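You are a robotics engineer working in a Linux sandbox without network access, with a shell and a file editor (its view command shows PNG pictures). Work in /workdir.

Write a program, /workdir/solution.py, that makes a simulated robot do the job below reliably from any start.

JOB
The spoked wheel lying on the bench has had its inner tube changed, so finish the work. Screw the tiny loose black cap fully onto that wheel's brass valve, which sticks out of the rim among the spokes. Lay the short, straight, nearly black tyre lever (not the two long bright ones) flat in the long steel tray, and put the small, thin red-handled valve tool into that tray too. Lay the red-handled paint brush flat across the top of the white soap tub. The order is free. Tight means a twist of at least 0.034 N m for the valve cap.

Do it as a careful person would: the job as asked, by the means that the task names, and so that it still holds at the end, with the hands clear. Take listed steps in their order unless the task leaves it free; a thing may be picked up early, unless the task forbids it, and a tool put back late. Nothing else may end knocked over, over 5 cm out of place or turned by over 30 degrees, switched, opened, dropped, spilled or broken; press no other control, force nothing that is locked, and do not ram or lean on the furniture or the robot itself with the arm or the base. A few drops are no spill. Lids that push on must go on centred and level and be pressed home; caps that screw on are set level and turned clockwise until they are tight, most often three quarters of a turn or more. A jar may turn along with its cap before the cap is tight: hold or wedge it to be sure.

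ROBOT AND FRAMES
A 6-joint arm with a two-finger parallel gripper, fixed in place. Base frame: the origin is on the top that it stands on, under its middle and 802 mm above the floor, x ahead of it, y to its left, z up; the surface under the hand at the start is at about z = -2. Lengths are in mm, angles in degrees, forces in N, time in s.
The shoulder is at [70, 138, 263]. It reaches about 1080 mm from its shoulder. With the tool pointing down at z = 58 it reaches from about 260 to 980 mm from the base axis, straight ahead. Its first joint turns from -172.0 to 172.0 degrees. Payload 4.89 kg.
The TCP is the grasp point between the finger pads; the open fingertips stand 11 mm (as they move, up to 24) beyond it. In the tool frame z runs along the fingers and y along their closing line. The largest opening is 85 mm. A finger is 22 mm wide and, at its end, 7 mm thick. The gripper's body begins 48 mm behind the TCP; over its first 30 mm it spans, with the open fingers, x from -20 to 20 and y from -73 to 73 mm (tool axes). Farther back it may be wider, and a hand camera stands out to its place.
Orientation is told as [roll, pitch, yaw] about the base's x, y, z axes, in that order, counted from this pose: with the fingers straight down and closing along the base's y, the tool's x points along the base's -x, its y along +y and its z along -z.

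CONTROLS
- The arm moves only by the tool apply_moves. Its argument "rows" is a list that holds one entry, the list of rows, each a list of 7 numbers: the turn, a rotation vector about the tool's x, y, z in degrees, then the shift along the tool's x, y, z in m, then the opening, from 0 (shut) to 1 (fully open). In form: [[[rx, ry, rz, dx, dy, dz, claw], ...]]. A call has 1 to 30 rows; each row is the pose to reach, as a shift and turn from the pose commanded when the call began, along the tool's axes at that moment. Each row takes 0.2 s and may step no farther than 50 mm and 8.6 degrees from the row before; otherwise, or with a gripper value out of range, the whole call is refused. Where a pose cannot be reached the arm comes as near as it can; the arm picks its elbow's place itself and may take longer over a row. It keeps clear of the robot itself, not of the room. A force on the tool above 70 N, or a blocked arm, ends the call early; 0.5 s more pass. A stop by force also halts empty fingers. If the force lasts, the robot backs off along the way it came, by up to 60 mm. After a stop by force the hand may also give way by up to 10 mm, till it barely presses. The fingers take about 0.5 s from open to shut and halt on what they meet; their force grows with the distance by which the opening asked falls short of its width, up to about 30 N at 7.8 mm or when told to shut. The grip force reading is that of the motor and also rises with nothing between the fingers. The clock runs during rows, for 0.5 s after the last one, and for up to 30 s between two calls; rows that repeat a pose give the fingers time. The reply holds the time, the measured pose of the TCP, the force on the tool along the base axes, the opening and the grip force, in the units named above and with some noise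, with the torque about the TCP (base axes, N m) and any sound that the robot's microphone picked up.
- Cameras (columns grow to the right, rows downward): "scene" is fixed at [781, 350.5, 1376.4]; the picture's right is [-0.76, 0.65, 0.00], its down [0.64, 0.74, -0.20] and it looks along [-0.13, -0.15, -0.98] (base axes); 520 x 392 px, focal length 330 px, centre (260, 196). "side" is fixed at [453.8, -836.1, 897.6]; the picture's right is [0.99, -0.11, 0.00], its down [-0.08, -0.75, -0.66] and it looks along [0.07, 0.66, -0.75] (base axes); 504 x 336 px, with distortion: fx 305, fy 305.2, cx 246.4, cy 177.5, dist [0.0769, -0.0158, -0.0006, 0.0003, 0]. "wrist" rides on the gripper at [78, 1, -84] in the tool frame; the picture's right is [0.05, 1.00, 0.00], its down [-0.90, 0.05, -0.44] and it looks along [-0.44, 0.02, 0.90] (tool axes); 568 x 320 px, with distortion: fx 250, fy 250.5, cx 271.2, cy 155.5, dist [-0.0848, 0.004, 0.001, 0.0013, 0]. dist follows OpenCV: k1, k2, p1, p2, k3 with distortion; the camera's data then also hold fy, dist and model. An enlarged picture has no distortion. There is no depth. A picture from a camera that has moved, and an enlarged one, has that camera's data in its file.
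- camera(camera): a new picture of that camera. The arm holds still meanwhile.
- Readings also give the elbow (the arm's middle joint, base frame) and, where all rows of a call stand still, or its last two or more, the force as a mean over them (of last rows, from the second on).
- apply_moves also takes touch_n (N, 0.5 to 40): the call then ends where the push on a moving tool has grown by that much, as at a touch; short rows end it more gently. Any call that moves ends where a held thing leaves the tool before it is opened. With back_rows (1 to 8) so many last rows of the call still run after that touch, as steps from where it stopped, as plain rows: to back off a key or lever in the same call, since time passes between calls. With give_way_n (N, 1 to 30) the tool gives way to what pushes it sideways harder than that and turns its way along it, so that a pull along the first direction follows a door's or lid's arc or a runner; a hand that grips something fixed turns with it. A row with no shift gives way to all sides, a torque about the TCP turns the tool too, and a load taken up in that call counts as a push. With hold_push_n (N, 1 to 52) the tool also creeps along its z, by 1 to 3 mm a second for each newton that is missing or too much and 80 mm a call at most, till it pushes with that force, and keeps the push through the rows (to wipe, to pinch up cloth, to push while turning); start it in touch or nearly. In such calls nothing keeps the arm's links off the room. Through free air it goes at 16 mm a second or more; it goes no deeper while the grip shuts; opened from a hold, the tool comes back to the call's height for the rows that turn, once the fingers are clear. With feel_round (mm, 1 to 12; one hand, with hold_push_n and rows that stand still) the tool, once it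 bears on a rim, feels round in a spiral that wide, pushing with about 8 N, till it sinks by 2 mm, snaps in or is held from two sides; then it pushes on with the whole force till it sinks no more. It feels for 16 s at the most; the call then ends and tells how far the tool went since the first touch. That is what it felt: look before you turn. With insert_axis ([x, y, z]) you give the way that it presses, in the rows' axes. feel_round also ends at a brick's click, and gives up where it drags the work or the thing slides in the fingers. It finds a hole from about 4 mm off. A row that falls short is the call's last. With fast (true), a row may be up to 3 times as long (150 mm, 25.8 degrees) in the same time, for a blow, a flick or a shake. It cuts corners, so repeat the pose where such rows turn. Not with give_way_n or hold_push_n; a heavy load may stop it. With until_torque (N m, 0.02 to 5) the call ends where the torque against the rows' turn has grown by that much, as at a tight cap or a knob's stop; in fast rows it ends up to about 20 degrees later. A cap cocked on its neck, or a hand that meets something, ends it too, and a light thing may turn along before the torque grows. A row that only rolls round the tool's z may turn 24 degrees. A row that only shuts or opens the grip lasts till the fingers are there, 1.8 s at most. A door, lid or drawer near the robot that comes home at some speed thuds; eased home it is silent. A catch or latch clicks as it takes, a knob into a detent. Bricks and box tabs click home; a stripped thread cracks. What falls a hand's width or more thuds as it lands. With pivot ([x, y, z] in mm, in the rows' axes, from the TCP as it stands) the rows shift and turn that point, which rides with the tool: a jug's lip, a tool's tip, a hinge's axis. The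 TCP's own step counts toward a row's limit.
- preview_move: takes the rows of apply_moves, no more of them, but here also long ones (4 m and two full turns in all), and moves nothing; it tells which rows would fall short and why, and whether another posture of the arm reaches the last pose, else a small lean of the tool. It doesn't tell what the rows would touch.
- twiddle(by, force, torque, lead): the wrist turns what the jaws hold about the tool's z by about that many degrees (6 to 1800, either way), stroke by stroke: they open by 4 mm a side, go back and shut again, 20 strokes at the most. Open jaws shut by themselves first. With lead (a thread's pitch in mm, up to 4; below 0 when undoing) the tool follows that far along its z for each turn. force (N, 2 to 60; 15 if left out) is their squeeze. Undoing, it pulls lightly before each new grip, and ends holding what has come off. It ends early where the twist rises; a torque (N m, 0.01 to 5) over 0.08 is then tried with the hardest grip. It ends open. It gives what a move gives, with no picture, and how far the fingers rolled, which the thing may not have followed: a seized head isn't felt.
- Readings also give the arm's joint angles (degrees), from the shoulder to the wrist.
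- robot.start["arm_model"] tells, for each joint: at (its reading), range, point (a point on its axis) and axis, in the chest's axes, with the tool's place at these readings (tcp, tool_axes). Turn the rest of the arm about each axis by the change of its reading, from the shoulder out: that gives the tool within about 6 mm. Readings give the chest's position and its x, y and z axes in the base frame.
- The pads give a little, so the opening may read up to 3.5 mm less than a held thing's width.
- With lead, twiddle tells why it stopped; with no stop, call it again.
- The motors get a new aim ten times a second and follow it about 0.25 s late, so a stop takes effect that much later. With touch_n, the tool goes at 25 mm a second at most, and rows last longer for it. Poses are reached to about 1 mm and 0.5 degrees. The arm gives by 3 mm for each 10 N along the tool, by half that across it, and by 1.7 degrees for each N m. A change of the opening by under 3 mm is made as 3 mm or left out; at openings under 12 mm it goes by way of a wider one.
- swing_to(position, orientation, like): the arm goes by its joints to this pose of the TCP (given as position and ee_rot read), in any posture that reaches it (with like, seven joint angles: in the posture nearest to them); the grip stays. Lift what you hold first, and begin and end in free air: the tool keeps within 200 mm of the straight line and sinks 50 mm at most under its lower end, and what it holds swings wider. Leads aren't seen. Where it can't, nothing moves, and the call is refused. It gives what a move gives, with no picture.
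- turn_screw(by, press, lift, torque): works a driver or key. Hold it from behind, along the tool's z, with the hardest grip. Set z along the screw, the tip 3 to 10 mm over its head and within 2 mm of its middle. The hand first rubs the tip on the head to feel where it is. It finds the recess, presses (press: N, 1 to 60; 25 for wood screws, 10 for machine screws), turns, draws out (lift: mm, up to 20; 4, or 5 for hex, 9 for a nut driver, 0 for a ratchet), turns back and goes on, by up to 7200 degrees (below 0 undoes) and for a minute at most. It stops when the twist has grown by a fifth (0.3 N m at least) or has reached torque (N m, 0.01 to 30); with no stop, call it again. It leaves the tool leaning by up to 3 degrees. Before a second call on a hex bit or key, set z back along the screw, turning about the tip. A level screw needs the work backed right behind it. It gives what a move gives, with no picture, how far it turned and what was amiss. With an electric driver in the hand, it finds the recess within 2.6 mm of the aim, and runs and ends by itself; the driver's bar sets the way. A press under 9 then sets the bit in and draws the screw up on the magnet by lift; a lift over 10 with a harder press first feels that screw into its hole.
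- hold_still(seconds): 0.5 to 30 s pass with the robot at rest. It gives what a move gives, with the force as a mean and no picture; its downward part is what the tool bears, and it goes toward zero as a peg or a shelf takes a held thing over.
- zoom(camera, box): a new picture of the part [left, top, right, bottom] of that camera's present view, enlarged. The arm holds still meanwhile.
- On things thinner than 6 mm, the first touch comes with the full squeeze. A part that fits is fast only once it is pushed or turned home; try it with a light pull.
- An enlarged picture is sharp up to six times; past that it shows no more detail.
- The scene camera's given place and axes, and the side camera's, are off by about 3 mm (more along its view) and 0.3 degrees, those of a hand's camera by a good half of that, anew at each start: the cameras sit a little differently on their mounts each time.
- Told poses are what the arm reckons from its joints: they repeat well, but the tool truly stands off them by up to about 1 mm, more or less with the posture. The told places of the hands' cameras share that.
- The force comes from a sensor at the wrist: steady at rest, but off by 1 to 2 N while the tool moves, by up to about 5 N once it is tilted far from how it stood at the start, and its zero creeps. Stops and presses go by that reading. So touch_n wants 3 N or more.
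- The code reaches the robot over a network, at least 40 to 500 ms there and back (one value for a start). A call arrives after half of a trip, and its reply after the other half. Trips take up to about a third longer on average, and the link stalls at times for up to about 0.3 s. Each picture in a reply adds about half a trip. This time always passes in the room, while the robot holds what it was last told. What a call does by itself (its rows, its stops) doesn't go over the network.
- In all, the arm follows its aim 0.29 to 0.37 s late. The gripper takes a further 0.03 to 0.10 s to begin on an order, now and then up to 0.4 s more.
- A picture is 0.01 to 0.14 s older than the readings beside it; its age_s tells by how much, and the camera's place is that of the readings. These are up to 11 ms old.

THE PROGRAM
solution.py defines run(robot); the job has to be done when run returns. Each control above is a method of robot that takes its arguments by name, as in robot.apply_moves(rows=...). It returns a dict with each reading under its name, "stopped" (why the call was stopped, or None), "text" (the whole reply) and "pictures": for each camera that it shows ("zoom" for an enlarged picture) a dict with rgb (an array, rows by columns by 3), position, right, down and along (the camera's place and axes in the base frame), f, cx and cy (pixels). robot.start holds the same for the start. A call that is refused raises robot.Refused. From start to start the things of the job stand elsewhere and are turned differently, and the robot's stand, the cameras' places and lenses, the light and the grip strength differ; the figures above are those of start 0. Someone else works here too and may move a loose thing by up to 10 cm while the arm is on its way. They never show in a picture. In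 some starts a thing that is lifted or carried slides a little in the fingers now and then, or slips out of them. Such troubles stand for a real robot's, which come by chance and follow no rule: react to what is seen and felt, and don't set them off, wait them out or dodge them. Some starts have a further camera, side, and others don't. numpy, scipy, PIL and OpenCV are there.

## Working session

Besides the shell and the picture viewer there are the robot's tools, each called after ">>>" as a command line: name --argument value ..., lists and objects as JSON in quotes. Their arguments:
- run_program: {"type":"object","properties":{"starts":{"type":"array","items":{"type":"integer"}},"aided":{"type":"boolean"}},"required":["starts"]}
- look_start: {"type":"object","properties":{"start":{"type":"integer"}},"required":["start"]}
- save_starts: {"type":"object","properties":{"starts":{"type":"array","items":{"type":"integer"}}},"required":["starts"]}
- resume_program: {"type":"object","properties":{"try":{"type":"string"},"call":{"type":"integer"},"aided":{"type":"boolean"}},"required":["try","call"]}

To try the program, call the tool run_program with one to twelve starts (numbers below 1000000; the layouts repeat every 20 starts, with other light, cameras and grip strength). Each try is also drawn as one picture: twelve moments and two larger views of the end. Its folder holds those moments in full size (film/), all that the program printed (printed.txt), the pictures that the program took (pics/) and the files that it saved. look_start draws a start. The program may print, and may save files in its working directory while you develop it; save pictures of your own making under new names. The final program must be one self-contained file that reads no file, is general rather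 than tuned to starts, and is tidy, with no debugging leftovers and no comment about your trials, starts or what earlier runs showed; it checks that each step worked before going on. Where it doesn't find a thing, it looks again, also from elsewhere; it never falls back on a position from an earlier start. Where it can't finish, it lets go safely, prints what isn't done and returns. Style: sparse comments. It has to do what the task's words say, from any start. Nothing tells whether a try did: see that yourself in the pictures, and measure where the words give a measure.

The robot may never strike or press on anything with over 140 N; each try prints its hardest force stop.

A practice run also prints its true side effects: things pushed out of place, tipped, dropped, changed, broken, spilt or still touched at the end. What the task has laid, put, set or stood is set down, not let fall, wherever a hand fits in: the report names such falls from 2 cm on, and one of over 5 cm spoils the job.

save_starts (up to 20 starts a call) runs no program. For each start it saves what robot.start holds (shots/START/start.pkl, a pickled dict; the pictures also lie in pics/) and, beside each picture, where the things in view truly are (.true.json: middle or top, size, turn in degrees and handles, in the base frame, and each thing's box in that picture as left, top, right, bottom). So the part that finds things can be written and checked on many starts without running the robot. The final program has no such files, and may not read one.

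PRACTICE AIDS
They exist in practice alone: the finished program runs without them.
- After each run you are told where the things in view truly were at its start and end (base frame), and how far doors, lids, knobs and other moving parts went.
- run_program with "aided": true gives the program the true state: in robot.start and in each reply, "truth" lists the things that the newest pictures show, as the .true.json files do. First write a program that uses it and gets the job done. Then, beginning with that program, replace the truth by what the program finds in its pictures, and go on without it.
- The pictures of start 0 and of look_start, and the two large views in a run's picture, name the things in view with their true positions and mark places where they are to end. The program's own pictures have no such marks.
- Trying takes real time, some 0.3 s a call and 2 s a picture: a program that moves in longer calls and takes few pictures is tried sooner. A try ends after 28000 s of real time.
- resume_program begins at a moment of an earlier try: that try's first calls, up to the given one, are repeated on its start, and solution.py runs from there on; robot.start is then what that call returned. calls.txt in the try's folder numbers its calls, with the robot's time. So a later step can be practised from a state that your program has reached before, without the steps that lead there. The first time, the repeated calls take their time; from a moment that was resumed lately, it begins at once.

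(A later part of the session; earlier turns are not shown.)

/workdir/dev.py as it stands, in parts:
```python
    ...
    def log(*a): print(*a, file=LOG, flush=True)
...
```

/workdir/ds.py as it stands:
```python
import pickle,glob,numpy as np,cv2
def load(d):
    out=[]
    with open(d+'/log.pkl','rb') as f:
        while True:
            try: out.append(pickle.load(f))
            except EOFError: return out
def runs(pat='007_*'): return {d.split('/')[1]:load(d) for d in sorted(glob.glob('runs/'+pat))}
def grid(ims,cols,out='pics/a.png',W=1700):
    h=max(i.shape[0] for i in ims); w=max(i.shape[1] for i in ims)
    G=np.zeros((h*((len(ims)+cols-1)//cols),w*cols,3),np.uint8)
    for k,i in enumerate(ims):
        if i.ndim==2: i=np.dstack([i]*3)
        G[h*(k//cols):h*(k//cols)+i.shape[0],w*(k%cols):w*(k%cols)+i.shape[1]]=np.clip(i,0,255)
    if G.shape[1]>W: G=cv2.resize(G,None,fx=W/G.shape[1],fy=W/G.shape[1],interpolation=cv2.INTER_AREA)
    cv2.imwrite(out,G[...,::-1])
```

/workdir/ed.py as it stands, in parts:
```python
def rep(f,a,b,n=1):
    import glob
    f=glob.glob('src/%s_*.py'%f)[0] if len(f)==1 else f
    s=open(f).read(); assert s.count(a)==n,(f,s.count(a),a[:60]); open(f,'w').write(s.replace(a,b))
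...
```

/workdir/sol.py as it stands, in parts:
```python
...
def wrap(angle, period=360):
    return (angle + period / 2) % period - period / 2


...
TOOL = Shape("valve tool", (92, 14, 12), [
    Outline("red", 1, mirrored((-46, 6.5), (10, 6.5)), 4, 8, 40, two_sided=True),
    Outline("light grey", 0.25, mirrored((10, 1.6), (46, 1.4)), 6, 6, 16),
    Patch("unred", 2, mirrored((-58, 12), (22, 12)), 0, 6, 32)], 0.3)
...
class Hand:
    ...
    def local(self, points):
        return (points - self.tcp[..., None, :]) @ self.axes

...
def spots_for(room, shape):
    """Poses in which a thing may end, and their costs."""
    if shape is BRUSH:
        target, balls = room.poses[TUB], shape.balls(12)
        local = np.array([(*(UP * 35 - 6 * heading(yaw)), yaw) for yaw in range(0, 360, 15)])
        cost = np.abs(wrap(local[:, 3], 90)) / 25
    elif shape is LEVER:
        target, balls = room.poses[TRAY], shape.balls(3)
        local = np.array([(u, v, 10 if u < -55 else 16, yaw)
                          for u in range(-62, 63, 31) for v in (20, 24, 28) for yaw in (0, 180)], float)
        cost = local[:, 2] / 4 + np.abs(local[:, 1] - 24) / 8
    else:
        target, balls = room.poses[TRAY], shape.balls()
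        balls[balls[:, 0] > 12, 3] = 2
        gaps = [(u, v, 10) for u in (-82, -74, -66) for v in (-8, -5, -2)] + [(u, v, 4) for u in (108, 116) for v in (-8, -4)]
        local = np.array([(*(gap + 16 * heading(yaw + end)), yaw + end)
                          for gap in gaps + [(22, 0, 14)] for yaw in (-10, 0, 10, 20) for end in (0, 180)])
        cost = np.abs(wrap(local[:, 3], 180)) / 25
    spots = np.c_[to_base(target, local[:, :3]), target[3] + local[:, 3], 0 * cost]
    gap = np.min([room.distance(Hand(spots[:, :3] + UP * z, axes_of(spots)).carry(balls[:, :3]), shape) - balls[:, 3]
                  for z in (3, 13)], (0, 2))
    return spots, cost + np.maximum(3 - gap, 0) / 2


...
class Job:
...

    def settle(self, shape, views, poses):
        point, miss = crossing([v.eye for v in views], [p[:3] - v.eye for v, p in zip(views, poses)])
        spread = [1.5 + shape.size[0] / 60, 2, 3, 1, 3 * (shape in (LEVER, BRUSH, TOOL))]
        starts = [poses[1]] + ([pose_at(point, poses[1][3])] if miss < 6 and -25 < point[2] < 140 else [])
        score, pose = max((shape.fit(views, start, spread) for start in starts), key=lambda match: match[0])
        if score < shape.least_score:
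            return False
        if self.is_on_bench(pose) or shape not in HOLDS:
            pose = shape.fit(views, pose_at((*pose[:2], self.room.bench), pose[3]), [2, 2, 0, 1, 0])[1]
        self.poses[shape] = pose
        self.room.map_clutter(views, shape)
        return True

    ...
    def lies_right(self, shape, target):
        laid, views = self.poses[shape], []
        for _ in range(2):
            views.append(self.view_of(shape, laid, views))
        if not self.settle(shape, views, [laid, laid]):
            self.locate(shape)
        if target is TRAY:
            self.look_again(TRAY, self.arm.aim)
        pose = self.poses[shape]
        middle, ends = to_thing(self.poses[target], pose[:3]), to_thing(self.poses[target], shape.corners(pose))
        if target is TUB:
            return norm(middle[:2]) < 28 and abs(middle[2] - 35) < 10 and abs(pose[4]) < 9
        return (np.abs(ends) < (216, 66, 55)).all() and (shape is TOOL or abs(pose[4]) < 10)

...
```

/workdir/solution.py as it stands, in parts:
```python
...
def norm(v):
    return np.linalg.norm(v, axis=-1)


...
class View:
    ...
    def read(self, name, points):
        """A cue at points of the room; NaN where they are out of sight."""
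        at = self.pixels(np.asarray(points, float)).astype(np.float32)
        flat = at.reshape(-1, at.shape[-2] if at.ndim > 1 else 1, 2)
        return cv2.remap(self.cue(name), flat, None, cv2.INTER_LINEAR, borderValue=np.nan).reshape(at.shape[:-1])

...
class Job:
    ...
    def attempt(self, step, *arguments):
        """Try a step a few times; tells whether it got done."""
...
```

View /workdir/pics/a.png

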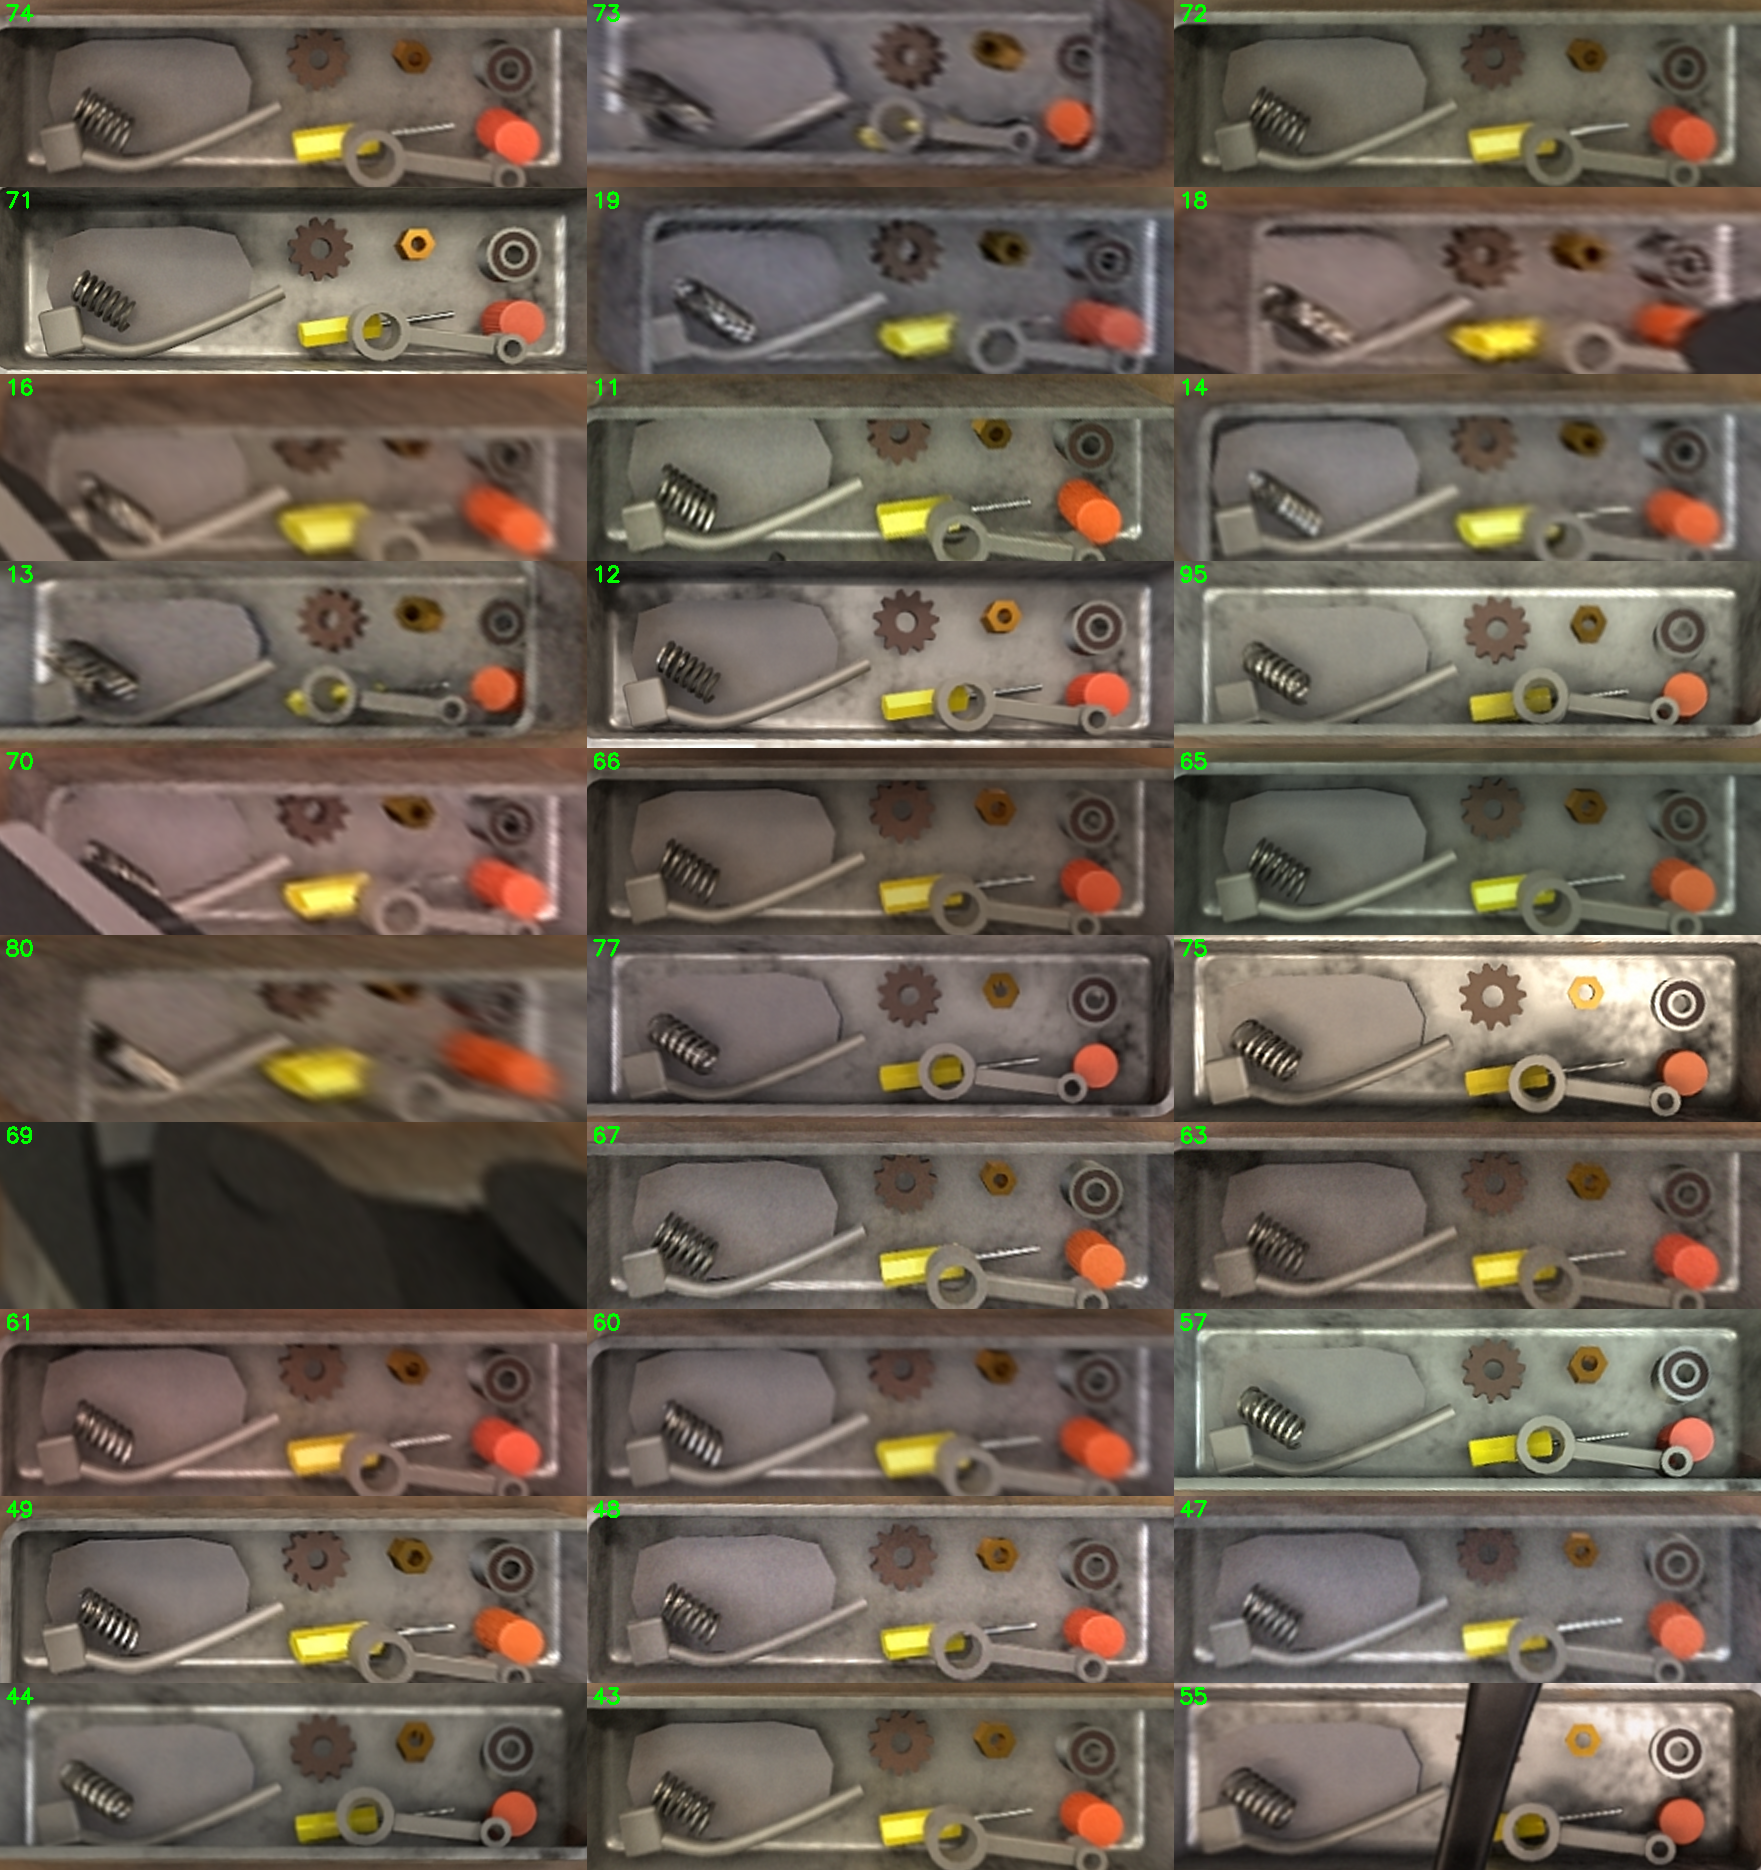

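```bash
cd /workdir && cat p1.py; echo ------; cat p2.py; echo -----; cat t0.py; cat ed.py; ls -la sol.py
```

```text
from t0 import *
import json,time,sys
R=runs()
def layout(k):
    th={}
    for f in glob.glob(f'shots/{k}/pics/*.true.json'):
        for t in json.load(open(f))['things']: th[t['name']]=t
    zb=th['long steel tray']['foot_top_z'][0]
    for d in glob.glob('truth/%d.json'%k): th=json.load(open(d)); zb=th['long steel tray']['foot_top_z'][0]
    if '007_start%d'%(k+20) in R: th=R['007_start%d'%(k+20)][0][2]; zb=th['long steel tray']['foot_top_z'][0]; th={**R['007_start%d'%(k+20)][-1][2],**th}
    room=Room(); room.bench=zb
    for sh in (WHEEL,CAP,LEVER,TOOL,BRUSH,TUB,TRAY,WRENCH):
        if NAMES[sh.name] in th:
            p=tpose(th,sh)
            if sh is LEVER: p[4]=-3.5
            else: p[2]=zb
            room.poses[sh]=p
    return room
if __name__=='__main__':
  for k in range(int(sys.argv[1]),20,2):
    room=layout(k); o='%2d '%k
    for sh in (LEVER,CAP,TOOL,BRUSH):
        if sh not in room.poses or (sh is BRUSH and TUB not in room.poses): continue
        t0=time.time()
        pl=plan_grip(room,sh,[],True)
        if not pl: o+='| LOOSE'; pl=plan_grip(room,sh,[],False)
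        if not pl: o+='| FAIL '+sh.name; continue
        g,w=pl
        h=g.on(room.poses[sh]); z=g.axes[:,2]
        o+='| %s u%.0f p%.0f r%.0f q%.0f c%.0f s%.0f'%(sh.name[-4:],(g.tcp+z*23)[0],np.degrees(np.arcsin(z[0])),np.degrees(np.arcsin(z[1])),roll_of(h),min(99,room.clearance(h,hand_balls(w+17),sh)),min(99,posture_of(h).slack))
        if sh is CAP: del room.poses[sh]; continue
        c,_,spot=plan_laying(room,sh,g[None],np.zeros(1),w)
        if spot is None: continue
        h=g.on(spot); d=room.poses[TUB if sh is BRUSH else TRAY]
        o+=' >%s y%.0f q%.0f c%.0f s%.0f '%(to_thing(d,spot[:3]).round().astype(int).tolist() if sh is not BRUSH else '',wrap(spot[3]-d[3]),roll_of(h),room.clearance(h,hand_balls(w+7)[8:],sh),min(99,posture_of(h).slack))
        room.poses[sh]=spot
    print(o,'%.1fs'%(time.time()-t0))
------
from p1 import *
class Rob:
    def __init__(s,k): s.start=pickle.load(open(f'shots/{k}/start.pkl','rb'))
def things(k):
    th={}
    for f in glob.glob(f'shots/{k}/pics/*.true.json'):
        for t in json.load(open(f))['things']:
            if 'size' in t and 'centre' in t and 'foot_top_z' in t and any(w in t['name'] for w in ('charger','battery','inflator','oil','board','sponge')): th[t['name']+str(t['centre'])]=t
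    return list(th.values())
for k in range(int(sys.argv[1]),20,2):
    room=layout(k); arm=Arm(Rob(k)); o='%2d'%k; TH=things(k); worst=[999,'']; t0=time.time(); n=0
    def go(h,tag):
        global o,n
        n+=1
        try: p=room.route(arm.aim,h,arm.balls())
        except Trouble as e: o+=' NOWAY:'+tag; arm.aim=arm.hand=h; return
        p=[arm.aim]+p; q=[a.between(b,s) for a,b in zip(p,p[1:]) for s in (.5,1)]; H=Hand(np.array([x.tcp for x in q]),np.array([x.axes for x in q])); b=arm.balls()
        c=room.clearance(H,b); 
        if c.min()<min(15,c[0]-3,c[-1]-3): o+=' tight:%s%.0f'%(tag,c.min())
        P=H.carry(b[:,:3])
        for t in TH:
            d=(box_distance(to_thing(pose_at(t['centre'],t['yaw']),P),-np.array(t['size'])/2,np.array(t['size'])/2)-b[:,3]).min()
            if d<worst[0]: worst[:]=d,t['name']+' '+tag
        if arm.held and tag[0] in 'LV': o+=' %s z%.0f'%(tag,H.tcp[:,2].max())
        arm.aim=arm.hand=h
    def exam(sh,tag):
        global o
        views=[]
        for i in range(2):
            try: h=plan_view(room,arm,sh,room.poses[sh],views)
            except Trouble: o+=' NOVIEW:'+sh.name; return
            go(h,tag+sh.name[-4:]); v=type('V',(),{})(); v.eye=h.carry(arm.lens.eye[None])[0]; views.append(v)
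    for sh,tg in ((LEVER,TRAY),(CAP,None),(TOOL,TRAY),(BRUSH,TUB)):
        if sh not in room.poses or (tg and tg not in room.poses): continue
        arm.opening=arm.asked=85; exam(sh,'v'); g,w=plan_grip(room,sh,[],True) or plan_grip(room,sh,[],False); h=g.on(room.poses[sh]); go(h.back(110),'g'+sh.name[-4:])
        arm.aim=arm.hand=h.back(80); arm.opening=arm.asked=w; del room.poses[sh]
        if not tg: continue
        arm.held,arm.grip=sh,g; spot=plan_laying(room,sh,g[None],np.zeros(1),w)[2]
        if spot is None: arm.held=None; continue
        G=g.on(spot).shifted(UP*80); h=plan_glance(room,arm,tg,G); o+=' %s'%((h.tcp-G.tcp).round().astype(int)); go(h,'V'); go(g.on(spot).shifted(UP*80),'L'+sh.name[-4:]); arm.held=None; room.poses[sh]=spot
        if sh is TOOL: o+=' %s'%to_thing(room.poses[TRAY],spot[:3]).round()
        arm.opening=arm.asked=85; exam(sh,'c')
    print(o,'| near %.0f %s'%tuple(worst),'%.2fs/route'%((time.time()-t0)/n))
-----
from ds import *
import os
os.system('cat src/[a-z]_*.py > sol%d.tmp; mv sol%d.tmp sol.py'%(os.getpid(),os.getpid()))
from sol import *
np.set_printoptions(precision=1, suppress=True, linewidth=200)
def get(L,tag): return [l[1] for l in L if l[0]==tag]
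def scene(L): return stitch(get(L,'scene')[0],get(L,'tile'),3)
NAMES={'wheel':'rear wheel','valve cap':'valve cap','tyre lever':'worn tyre lever','valve tool':'red valve tool','brush':'soap brush','soap tub':'tyre soap tub','tray':'long steel tray','impact wrench':'cordless impact wrench','valve':'valve pin'}
def draw(view,sh,pose,W=340,H=260,txt='',zoom=None):
    c=view.pixels(sh.corners(pose,6)); lo,hi=c.min(0),c.max(0); m=(lo+hi)/2; k=zoom or min(W/(hi-lo)[0],H/(hi-lo)[1],12)*.8
    A=np.array([[k,0,W/2-k*m[0]],[0,k,H/2-k*m[1]]]); im=cv2.warpAffine((255*(view.rgb/255)**.8).astype(np.uint8),A,(W,H))
    for o in sh.outlines:
        if isinstance(o,Patch): continue
        for q in view.pixels(to_base(pose,o.points+UP*o.high)): cv2.circle(im,tuple(np.round(A@[*q,1]).astype(int).tolist()),1,(0,255,255),-1)
    cv2.putText(im,txt,(3,14),0,.5,(0,255,0),1); return im
def tpose(T,sh):
    t=T[NAMES[sh.name]]; return pose_at(np.array(t['centre'])-UP*sh.size[2]/2,t.get('yaw',0))
def rscene(L,k=0):
    S=[l['pic'] for l in L if l['cam']=='scene'][10*k:10*k+10]; return stitch(S[0],S[1:],3)
def rview(l):
    a=Arm.__new__(Arm); a.hand=Hand(*l['hand']); a.opening=l['opening']; a.held={s.name:s for s in HOLDS}.get(l['held']); a.grip=l['grip'] and Hand(*l['grip']); a.lens_error=l['err']
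    a.call=lambda *x,**k:{'pictures':{'wrist':l['pic']}}
    return a.look()
def rep(f,a,b,n=1):
    import glob
    f=glob.glob('src/%s_*.py'%f)[0] if len(f)==1 else f
    s=open(f).read(); assert s.count(a)==n,(f,s.count(a),a[:60]); open(f,'w').write(s.replace(a,b))
def span(f,a,b,new):
    import glob
    f=glob.glob('src/%s_*.py'%f)[0] if len(f)==1 else f
    s=open(f).read(); assert s.count(a)==1,(f,s.count(a),a); i=s.index(a); j=s.index(b,i+1) if b else len(s); open(f,'w').write(s[:i]+new+s[j:])
-rw-r--r-- 1 agent agent 70259 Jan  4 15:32 sol.py
```

```bash
cd /workdir && (python p1.py 0 > o0.txt & python p1.py 1 > o1.txt; wait); cat o0.txt o1.txt | sort -n | awk -F'|' '{o=$1; for(i=2;i<=NF;i++) if($i~/ever|tool|LOOSE/) o=o"|"$i; print o}'
```

```text
 0 | ever u-17 p30 r0 q-78 c23 s99 >[-62, 24, 10] y0 q-40 c-3 s28 | tool u-19 p30 r-0 q22 c27 s70 >[-66, -2, 10] y0 q139 c9 s18 
 1 | ever u-18 p22 r0 q-75 c23 s99 >[-62, 24, 10] y0 q-52 c-0 s17 | tool u-16 p-22 r0 q2 c70 s98 >[-98, -2, 10] y170 q137 c12 s7 
 2 | ever u-19 p15 r0 q-66 c20 s99 >[-62, 24, 10] y0 q-62 c1 s43 | tool u-27 p-15 r0 q-10 c41 s61 >[-98, 1, 10] y170 q128 c13 s23 
 3 | ever u1 p7 r0 q-64 c9 s99 >[-62, 24, 10] y0 q-45 c2 s35 | LOOSE| tool u33 p-7 r7 q88 c8 s99 >[-90, 1, 10] y170 q-37 c5 s91 
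 4 | ever u3 p15 r0 q-62 c11 s99 >[62, 24, 16] y-180 q-45 c7 s36 | tool u-9 p15 r0 q-129 c8 s99 >[100, -8, 4] y-180 q-46 c4 s96 
 5 | ever u-21 p7 r0 q-64 c21 s99 >[-62, 24, 10] y0 q-36 c2 s51 | tool u-23 p7 r-0 q31 c19 s76 >[-66, -2, 10] y10 q132 c7 s38 
 6 | ever u3 p15 r0 q-63 c11 s99 >[-62, 24, 10] y0 q-42 c1 s37 | tool u-15 p-15 r0 q-5 c23 s99 >[-82, -2, 10] y-180 q136 c13 s29 
 7 | ever u19 p-15 r0 q-47 c10 s99 >[-62, 24, 10] y-180 q98 c1 s28 | tool u-16 p-22 r0 q57 c5 s99 >[-98, -2, 10] y170 q-73 c12 s24 
 8 | ever u1 p7 r-0 q85 c11 s99 >[-62, 24, 10] y-180 q-55 c2 s99 | tool u-5 p-15 r0 q-80 c9 s99 >[38, -3, 14] y-10 q-38 c8 s70 
 9 | ever u-18 p22 r0 q-78 c24 s99 >[-62, 24, 10] y0 q-60 c-0 s21 | tool u-7 p30 r-0 q-37 c74 s69 >[-66, -2, 10] y0 q120 c12 s12 
10 | ever u1 p7 r0 q-79 c10 s99 >[-62, 24, 10] y0 q-47 c2 s53 | tool u-11 p7 r0 q89 c57 s99 >[-66, -2, 10] y10 q-60 c9 s43 
11 | ever u-19 p15 r0 q-61 c22 s99 >[-62, 24, 10] y0 q-48 c1 s47 | tool u-15 p-15 r0 q-77 c20 s99 >[-98, -2, 10] y170 q-38 c12 s36 
12 | ever u-21 p7 r0 q-60 c20 s99 >[-62, 24, 10] y0 q-36 c2 s40 | tool u-9 p15 r-0 q28 c19 s68 >[-66, -2, 10] y10 q132 c9 s42 
13 | ever u3 p15 r0 q-61 c13 s99 >[62, 24, 16] y-180 q-38 c7 s37 | tool u-9 p15 r0 q94 c20 s99 >[100, -8, 4] y-180 q-39 c4 s97 
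14 | ever u1 p7 r0 q-64 c8 s99 >[-62, 24, 10] y0 q-42 c2 s80 | tool u-13 p-7 r0 q21 c6 s99 >[-82, -2, 10] y-180 q-44 c12 s72 
15 | ever u1 p7 r0 q-64 c11 s99 >[62, 24, 16] y-180 q-54 c8 s34 | LOOSE| tool u29 p-30 r0 q-63 c6 s99 >[38, 0, 14] y0 q125 c8 s99 
16 | ever u-19 p15 r0 q-67 c22 s99 >[-62, 24, 10] y0 q-50 c1 s41 | tool u-15 p-15 r0 q-9 c10 s99 >[-98, -2, 10] y170 q-41 c12 s30 
17 | ever u3 p15 r0 q-69 c11 s99 >[-62, 24, 10] y-180 q-51 c1 s35 | tool u-39 p-15 r0 q-45 c1 s37 >[-50, 1, 10] y10 q-59 c11 s29 
18 | ever u-18 p22 r0 q-72 c22 s99 >[-62, 24, 10] y0 q-44 c-0 s23 | tool u-19 p30 r0 q27 c13 s99 >[-66, -2, 10] y0 q-46 c7 s31 
19 | ever u-21 p7 r0 q-59 c22 s99 >[-62, 24, 10] y0 q-37 c2 s44 | tool u-9 p15 r-0 q149 c15 s99 >[-66, -2, 10] y10 q131 c9 s45 
```

```bash
cd /workdir && python - <<'E'
from ed import *
rep('e',"cost = np.abs(wrap(local[:, 3], 180)) / 25\n","cost = np.abs(wrap(local[:, 3], 180)) / 25 + 4 * (local[:, 2] > 12)\n")
rep('f',"""    def settle(self, shape, views, poses):
        point,""","""    def settle(self, shape, views, poses, margin=0.0):
        point,""")
rep('f',"        if score < shape.least_score:\n            return False","        if score < shape.least_score + margin:\n            return False")
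rep('f',"if not self.settle(shape, views, [laid, laid]):","if not self.settle(shape, views, [laid, laid], 0.3 * (shape is TOOL)):")
E
(python p1.py 0 > o0.txt & python p1.py 1 > o1.txt; wait); cat o0.txt o1.txt | sort -n | awk -F'|' '{o=$1; for(i=2;i<=NF;i++) if($i~/tool|LOOSE/) o=o"|"$i; print o}' | grep -E "^( 4| 8|13|15|17) "; for d in runs/01[247]_*; do echo "$d $(grep -A8 'release' $d/log.txt | grep 'fit .*2 ->' | awk '{print $2,$3,$(NF>8?0:0)}' | grep -oE '(lever|tool|brush)2 -> \(0\.[0-9]+' | uniq | sed 's/2 -> (/ /' | tr '\n' ' ')"; done
```

```text
 4 | tool u-9 p15 r0 q-129 c8 s99 >[100, -8, 4] y-180 q-46 c4 s96 
 8 | tool u-16 p-22 r0 q-77 c7 s99 >[-66, -2, 10] y10 q-61 c11 s99 
13 | tool u-9 p15 r0 q94 c20 s99 >[100, -8, 4] y-180 q-39 c4 s97 
15 | LOOSE| tool u29 p-30 r0 q-63 c6 s99 >[-66, -2, 10] y0 q131 c7 s45 
17 | tool u-39 p-15 r0 q-45 c1 s37 >[-50, 1, 10] y10 q-59 c11 s29 
runs/012_start63 lever 0.72 tool 0.92 brush 0.85 
runs/012_start67 lever 0.77 tool 0.91 
runs/012_start69 lever 0.02 tool 0.94 brush 0.86 
runs/012_start75 lever 0.84 
runs/012_start77 lever 0.91 tool 0.91 
runs/012_start80 lever 0.04 tool 0.96 
runs/014_start65 lever 0.30 tool 0.91 brush 0.90 
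runs/014_start66 lever 0.47 lever 0.73 tool 0.95 brush 0.91 
runs/014_start70 lever 0.05 tool 0.90 brush 0.90 
runs/014_start95 lever 0.84 tool 0.75 brush 0.89 
runs/017_start71 lever 0.77 tool 0.92 brush 0.89 
runs/017_start72 lever 0.66 tool 0.89 brush 0.87 
runs/017_start73 lever 0.86 tool 0.44 tool 0.42 brush 0.88 
runs/017_start74 lever 0.76 tool 0.88 brush 0.85 
```

```bash
cd /workdir && for r in 014_start66 014_start70 014_start65 012_start80; do echo == $r; grep -v " pic " runs/$r/log.txt | awk '/release/&&!s{p=1;s=1} p{print} /lies_right/{if(p)exit}' | sed "s/apply_m//; s/  */ /g" | cut -c1-130; done
```

```text
== 014_start66
 release ([964.4 240.9 0.9 47.1 0. ]) -> None
>> locate (tyre lever)
 #62 12 [903.4, 211.6, 149.0] [0.0, 0.2, 130.4] F [0.0, 0.2, -0.4] o 85.2 
 sight (tyre lever, .) -> [941.4 260.1 25.9 47.3 0. ]
 #64 9 [893.9, 352.0, 254.2] [-12.5, 8.3, 138.7] F [0.5, 0.1, 0.0] o 85.2 
 sight (tyre lever, .) -> [1064.6 397.6 -9.1 47.2 0. ]
 fit tyre lever2 -> (0.47, [1060.1 394.7 4.1 46.7 -5.5])
 settle (tyre lever, (., .)) -> True
 examine (tyre lever, [964.4 240.9 0.9 47.1 0. ]) -> True
 lies_right (tyre lever, tray) -> False
== 014_start70
 release ([695.8 628.5 8.9 82. 0. ]) -> None
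>> locate (tyre lever)
 #83 11 [719.5, 570.4, 157.7] [0.1, 0.0, 6.8] F [-0.1, -0.3, 0.1] o 85.2 
 sight (tyre lever, .) -> [698.4 630. 8.9 82.8 0. ]
 #85 18 [734.9, 621.8, 151.2] [-14.8, -0.3, 133.8] F [0.1, 0.4, -0.2] o 85.2 
 sight (tyre lever, .) -> [705.6 613.9 33.9 81.4 0. ]
 fit tyre lever2 -> (0.05, [704.2 610.9 31.7 80.3 2.8])
 fit tyre lever2 -> (0.69, [698. 628.8 10.5 82.5 -2.4])
 settle (tyre lever, (., .)) -> True
 examine (tyre lever, [695.8 628.5 8.9 82. 0. ]) -> True
 lies_right (tyre lever, tray) -> True
== 014_start65
 release ([975.1 82.2 3.4 31.6 0. ]) -> None
>> locate (tyre lever)
 #88 13 [934.7, 28.5, 155.1] [0.1, 0.1, -56.8] F [0.0, -0.1, -0.5] o 85.1 
 sight (tyre lever, .) -> [960.3 80.7 28.4 31.2 0. ]
 #90 27 [901.3, 39.3, 180.3] [-0.1, -0.1, 143.7] F [0.1, 0.1, -0.3] o 85.1 
 sight (tyre lever, .) -> [973.3 70.8 28.4 31.8 0. ]
 fit tyre lever2 -> (0.30, [979.8 78.5 18.7 34. -7.5])
 fit tyre lever2 -> (0.61, [979.7 84.9 0.3 31.5 1. ])
 settle (tyre lever, (., .)) -> True
 examine (tyre lever, [975.1 82.2 3.4 31.6 0. ]) -> True
 lies_right (tyre lever, tray) -> True
== 012_start80
 release ([1054.1 167.8 7.9 40.7 0. ]) -> None
>> locate (tyre lever)
 #62 13 [971.9, 218.3, 156.1] [-13.0, 7.7, 129.4] F [-0.8, 0.7, -0.4] o 85.1 
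 sight (tyre lever, .) -> [1061.4 174.4 7.9 40. 0. ]
 #64 7 [983.0, 66.9, 94.9] [-10.4, 10.4, 144.3] F [-1.3, 0.7, -0.6] o 84.7 
 sight (tyre lever, .) -> [1041.9 139.4 32.9 40.5 0. ]
 fit tyre lever2 -> (0.04, [1045.3 136.3 40.1 41.7 -2.6])
 settle (tyre lever, (., .)) -> False
 #66 8 [906.1, 106.6, 108.2] [-14.9, 0.0, 97.8] F [-0.8, 0.5, 0.1] o 84.7 
 sight (tyre lever, .) -> [1022.1 140.1 32.9 41.3 0. ]
 fit tyre lever2 -> (0.09, [1029.5 146.8 29.7 41.8 3.7])
 fit tyre lever2 -> (0.77, [1060.6 173.2 8.6 41.7 -1.3])
 settle (tyre lever, (., .)) -> True
 examine (tyre lever, [1054.1 167.8 7.9 40.7 0. ]) -> True
 lies_right (tyre lever, tray) -> True
```

```bash
cd /workdir && python - <<'E'
import glob,re,numpy as np
for d in sorted(glob.glob('runs/0*_*')):
    try: L=open(d+'/log.txt').read().split('\n')
    except: continue
    last=None;o=[]
    for i,l in enumerate(L):
        m=re.match(r'\s*fit (.*)2 -> \(([\d.-]+), \[(.*)\]',l)
        if m: last=(m[1],np.array(m[3].split(),float))
        m=re.match(r'\s*examine \((.*), \[(.*)\]\) -> (\w+)',l)
        if m and last and m[3]=='True':
            g=np.array(m[2].split(),float); dd=np.linalg.norm((g-last[1])[:2])
            if dd>22: o.append('%s %.0f@%d'%(m[1],dd,i))
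        if 'still_there' in l and 'False' in l: o.append('NOTTHERE:'+l.strip()[12:26]+'@%d'%i)
        if 'slipped' in l and 'put_away' in l: o.append('slip@%d'%i)
    if o: print(d,o)
E
cat > inj2.py <<'E'


def run(robot):
    job = Job(robot)
    job.attempt(job.get_bearings)
    print(job.attempt(job.fit_cap))
    print(job.attempt(job.fit_cap))
E
cat src/[a-z]_*.py inj2.py dev.py > solution.py
```

```text
runs/008_start2 ['tyre lever 77@94', 'NOTTHERE:(soap tub) -> @297', 'brush 32@323', 'NOTTHERE:(soap tub) -> @353', 'NOTTHERE:(soap tub) -> @369', 'NOTTHERE:(soap tub) -> @385', 'NOTTHERE:(soap tub) -> @401', 'NOTTHERE:(soap tub) -> @417', 'brush 38@452', 'slip@472', 'NOTTHERE:(soap tub) -> @524']
runs/010_start40 ['tyre lever 238@48', 'tyre lever 223@70', 'tyre lever 24@136']
runs/010_start42 ['tyre lever 262@81', 'tyre lever 233@106', 'NOTTHERE:(tyre lever, 3@112', 'tyre lever 108@275']
runs/011_start43 ['slip@286']
runs/011_start47 ['tyre lever 29@125', 'valve tool 96@204']
runs/011_start49 ['tyre lever 34@100', 'slip@196']
runs/011_start60 ['tyre lever 41@100', 'slip@199', 'valve tool 109@227', 'slip@247', 'valve tool 47@275']
runs/011_start61 ['tyre lever 83@109']
runs/012_start69 ['slip@300', 'brush 24@329']
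runs/012_start75 ['valve tool 172@216', 'NOTTHERE:(valve tool) -@223', 'NOTTHERE:(valve tool) -@244', 'NOTTHERE:(valve tool) -@265', 'NOTTHERE:(valve tool) -@286', 'NOTTHERE:(valve tool) -@326', 'NOTTHERE:(valve tool) -@347', 'NOTTHERE:(valve tool) -@368', 'NOTTHERE:(valve tool) -@389', 'NOTTHERE:(valve tool) -@429', 'NOTTHERE:(valve tool) -@450', 'NOTTHERE:(valve tool) -@471', 'NOTTHERE:(valve tool) -@492', 'NOTTHERE:(valve tool) -@532', 'NOTTHERE:(valve tool) -@553', 'NOTTHERE:(valve tool) -@574', 'NOTTHERE:(valve tool) -@595', 'NOTTHERE:(valve tool) -@635', 'NOTTHERE:(valve tool) -@656', 'NOTTHERE:(valve tool) -@677', 'NOTTHERE:(valve tool) -@698']
runs/012_start80 ['slip@212', 'valve tool 61@240']
runs/014_start66 ['tyre lever 181@108', 'tyre lever 171@137']
runs/015_start11 ['tyre lever 38@109', 'tray 202@200', 'valve tool 33@259', 'valve tool 31@305', 'tray 104@559', 'valve tool 28@681', 'brush 137@756']
runs/015_start12 ['tyre lever 47@111', 'valve tool 69@216', 'slip@244']
runs/015_start13 ['tyre lever 27@119', 'tyre lever 168@259', 'tyre lever 338@365', 'NOTTHERE:(tyre lever) -@372', 'NOTTHERE:(tyre lever) -@397', 'tyre lever 94@410', 'tray 129@710', 'brush 35@934']
runs/015_start14 ['valve tool 25@222', 'brush 32@477']
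runs/016_start11 ['valve tool 25@178', 'brush 75@292']
runs/016_start16 ['valve tool 31@179', 'brush 103@288']
runs/016_start18 ['NOTTHERE:(valve tool) -@140', 'valve tool 91@157', 'valve tool 40@251', 'brush 42@407']
runs/016_start19 ['valve tool 24@180', 'brush 42@291']
runs/017_start74 ['tyre lever 30@71', 'valve tool 60@191']
```

>>> run_program --starts '[4,6]' --aided true

```text
start 4: the program ran to its end; ended at 345 s after 85 calls; force stops 0; side effects: none; picture: runs/018_start4/film.png
truly, at the start (base frame, mm): worn tyre lever middle [608.0, 30.0, 105.0], turned 47.0 degrees; steel tray top [1025.0, 139.0, -4.0], turned -140.0 degrees; rear wheel middle [472.0, -117.0, 65.0], turned 47.0 degrees; red valve tool middle [814.0, -127.0, -2.0], turned 104.0 degrees; long steel tray middle [1025.0, 139.0, 17.0], turned -140.0 degrees; soap brush middle [832.0, 468.0, 0.0], turned 45.0 degrees; tyre soap tub middle [245.0, 365.0, 9.0], turned 45.0 degrees; second length of the rear tyre bead middle [508.0, 112.0, 89.0], turned to -0.0 degrees (shut 0.0, open 85.0); first length of the rear tyre bead middle [594.0, 81.0, 89.0], turned to -0.0 degrees (shut 0.0, open 85.0); third length of the rear tyre bead middle [418.0, 109.0, 89.0], turned to -0.0 degrees (shut 0.0, open 85.0); impact wrench direction switch middle [440.0, 437.0, 159.0], slid to 0.0 (shut 0.0, open 8.0); cordless impact wrench middle [439.0, 444.0, 136.0], turned 66.0 degrees; sixteenth length of the rear tyre bead middle [660.0, 20.0, 89.0], turned to -0.0 degrees (shut 0.0, open 85.0); fourth length of the rear tyre bead middle [335.0, 71.0, 89.0], turned to -0.0 degrees (shut 0.0, open 85.0); sprocket nut middle [471.0, -78.0, 118.0], turned 47.0 degrees;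 impact socket middle [479.0, 536.0, 194.0], turned to -0.0 degrees (shut 0.0, open 360.0)
truly, at the end (base frame, mm): worn tyre lever middle [608.0, 30.0, 105.0], turned 47.0 degrees; steel tray top [1025.0, 139.0, -4.0], turned -140.0 degrees; rear wheel middle [472.0, -117.0, 65.0], turned 47.0 degrees; red valve tool middle [814.0, -127.0, -2.0], turned 104.0 degrees; long steel tray middle [1025.0, 139.0, 17.0], turned -140.0 degrees; soap brush middle [832.0, 468.0, 0.0], turned 45.0 degrees; tyre soap tub middle [245.0, 365.0, 9.0], turned 45.0 degrees; valve cap middle [608.0, -223.0, 105.0], turned -40.0 degrees; thirteenth length of the rear tyre bead middle [671.0, -239.0, 89.0], turned to -0.0 degrees (shut 0.0, open 85.0); twelfth length of the rear tyre bead middle [609.0, -305.0, 89.0], turned to -0.0 degrees (shut 0.0, open 85.0); fourteenth length of the rear tyre bead middle [702.0, -154.0, 89.0], turned to -0.0 degrees (shut 0.0, open 85.0); sprocket nut middle [511.0, -116.0, 118.0], turned 47.0 degrees; sprocket nut middle [474.0, -156.0, 118.0], turned 47.0 degrees; eleventh length of the rear tyre bead middle [527.0, -343.0, 89.0], turned to -0.0 degrees (shut 0.0, open 85.0); rear sprocket middle [472.0, -117.0, 111.0], turned 47.0 degrees; fifteenth length of the rear tyre bead middle [698.0, -63.0, 89.0], turned to -0.0 degrees (shut 0.0, open 85.0)
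truly, parts that move: second length of the rear tyre bead turns from 0 (shut) to 85 (open) degrees: -0 at the start, -0 to -0 on the way, -0 at the end; first length of the rear tyre bead turns from 0 (shut) to 85 (open) degrees: -0 at the start, -0 to -0 on the way, -0 at the end; third length of the rear tyre bead turns from 0 (shut) to 85 (open) degrees: -0 at the start, -0 to -0 on the way, -0 at the end; impact wrench direction switch slides from 0 (shut) to 8 (open) mm: 0 at the start, 0 to 0 on the way, 0 at the end; sixteenth length of the rear tyre bead turns from 0 (shut) to 85 (open) degrees: -0 at the start, -0 to -0 on the way, -0 at the end; fourth length of the rear tyre bead turns from 0 (shut) to 85 (open) degrees: -0 at the start, -0 to -0 on the way, -0 at the end; impact socket turns from 0 (shut) to 360 (open) degrees: -0 at the start, -0 to -0 on the way, -0 at the end; ninth length of the rear tyre bead turns from 0 (shut) to 85 (open) degrees: -0 at the start, -0 to -0 on the way, -0 at the end
True
True

start 6: the program ran to its end; ended at 342 s after 85 calls; force stops 0; side effects: none; picture: runs/018_start6/film.png
truly, at the start (base frame, mm): worn tyre lever middle [599.0, 21.0, 104.0], turned 46.0 degrees; steel tray top [1025.0, 271.0, -5.0], turned 47.0 degrees; rear wheel middle [459.0, -123.0, 64.0], turned 46.0 degrees; red valve tool middle [807.0, -168.0, -3.0], turned -17.0 degrees; long steel tray middle [1025.0, 271.0, 16.0], turned 47.0 degrees; soap brush middle [737.0, 325.0, 0.0], turned -100.0 degrees; tyre soap tub middle [524.0, 389.0, 9.0], turned 132.0 degrees; second length of the rear tyre bead middle [501.0, 106.0, 88.0], turned to -0.0 degrees (shut 0.0, open 85.0); third length of the rear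 tyre bead middle [411.0, 104.0, 88.0], turned to -0.0 degrees (shut 0.0, open 85.0); first length of the rear tyre bead middle [586.0, 72.0, 88.0], turned to -0.0 degrees (shut 0.0, open 85.0); fourth length of the rear tyre bead middle [327.0, 68.0, 88.0], turned to -0.0 degrees (shut 0.0, open 85.0); sprocket nut middle [459.0, -84.0, 117.0], turned 46.0 degrees; sixteenth length of the rear tyre bead middle [651.0, 9.0, 88.0], turned to -0.0 degrees (shut 0.0, open 85.0); fifth length of the rear tyre bead middle [264.0, 3.0, 88.0], turned to -0.0 degrees (shut 0.0, open 85.0); sprocket nut middle [498.0, -122.0, 117.0], turned 46.0 degrees; sprocket nut middle [420.0, -124.0, 117.0], turned 46.0 degrees
truly, at the end (base frame, mm): worn tyre lever middle [599.0, 21.0, 104.0], turned 46.0 degrees; steel tray top [1025.0, 271.0, -5.0], turned 47.0 degrees; rear wheel middle [459.0, -123.0, 64.0], turned 46.0 degrees; red valve tool middle [807.0, -168.0, -3.0], turned -17.0 degrees; long steel tray middle [1025.0, 271.0, 16.0], turned 47.0 degrees; soap brush middle [737.0, 325.0, 0.0], turned -100.0 degrees; tyre soap tub middle [524.0, 389.0, 9.0], turned 132.0 degrees; valve cap middle [593.0, -232.0, 104.0], turned 11.0 degrees; thirteenth length of the rear tyre bead middle [655.0, -249.0, 88.0], turned to -0.0 degrees (shut 0.0, open 85.0); twelfth length of the rear tyre bead middle [592.0, -314.0, 88.0], turned to -0.0 degrees (shut 0.0, open 85.0); fourteenth length of the rear tyre bead middle [688.0, -165.0, 88.0], turned to -0.0 degrees (shut 0.0, open 85.0); sprocket nut middle [498.0, -122.0, 117.0], turned 46.0 degrees; sprocket nut middle [460.0, -162.0, 117.0], turned 46.0 degrees; eleventh length of the rear tyre bead middle [508.0, -350.0, 88.0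], turned to -0.0 degrees (shut 0.0, open 85.0); rear sprocket middle [459.0, -123.0, 110.0], turned 46.0 degrees; fifteenth length of the rear tyre bead middle [687.0, -74.0, 88.0], turned to -0.0 degrees (shut 0.0, open 85.0)
truly, parts that move: second length of the rear tyre bead turns from 0 (shut) to 85 (open) degrees: -0 at the start, -0 to -0 on the way, -0 at the end; third length of the rear tyre bead turns from 0 (shut) to 85 (open) degrees: -0 at the start, -0 to -0 on the way, -0 at the end; first length of the rear tyre bead turns from 0 (shut) to 85 (open) degrees: -0 at the start, -0 to -0 on the way, -0 at the end; fourth length of the rear tyre bead turns from 0 (shut) to 85 (open) degrees: -0 at the start, -0 to -0 on the way, -0 at the end; sixteenth length of the rear tyre bead turns from 0 (shut) to 85 (open) degrees: -0 at the start, -0 to -0 on the way, -0 at the end; fifth length of the rear tyre bead turns from 0 (shut) to 85 (open) degrees: -0 at the start, -0 to -0 on the way, -0 at the end; ninth length of the rear tyre bead turns from 0 (shut) to 85 (open) degrees: -0 at the start, -0 to -0 on the way, -0 at the end; eighth length of the rear tyre bead turns from 0 (shut) to 85 (open) degrees: -0 at the start, -0 to -0 on the way, -0 at the end
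True
True
```

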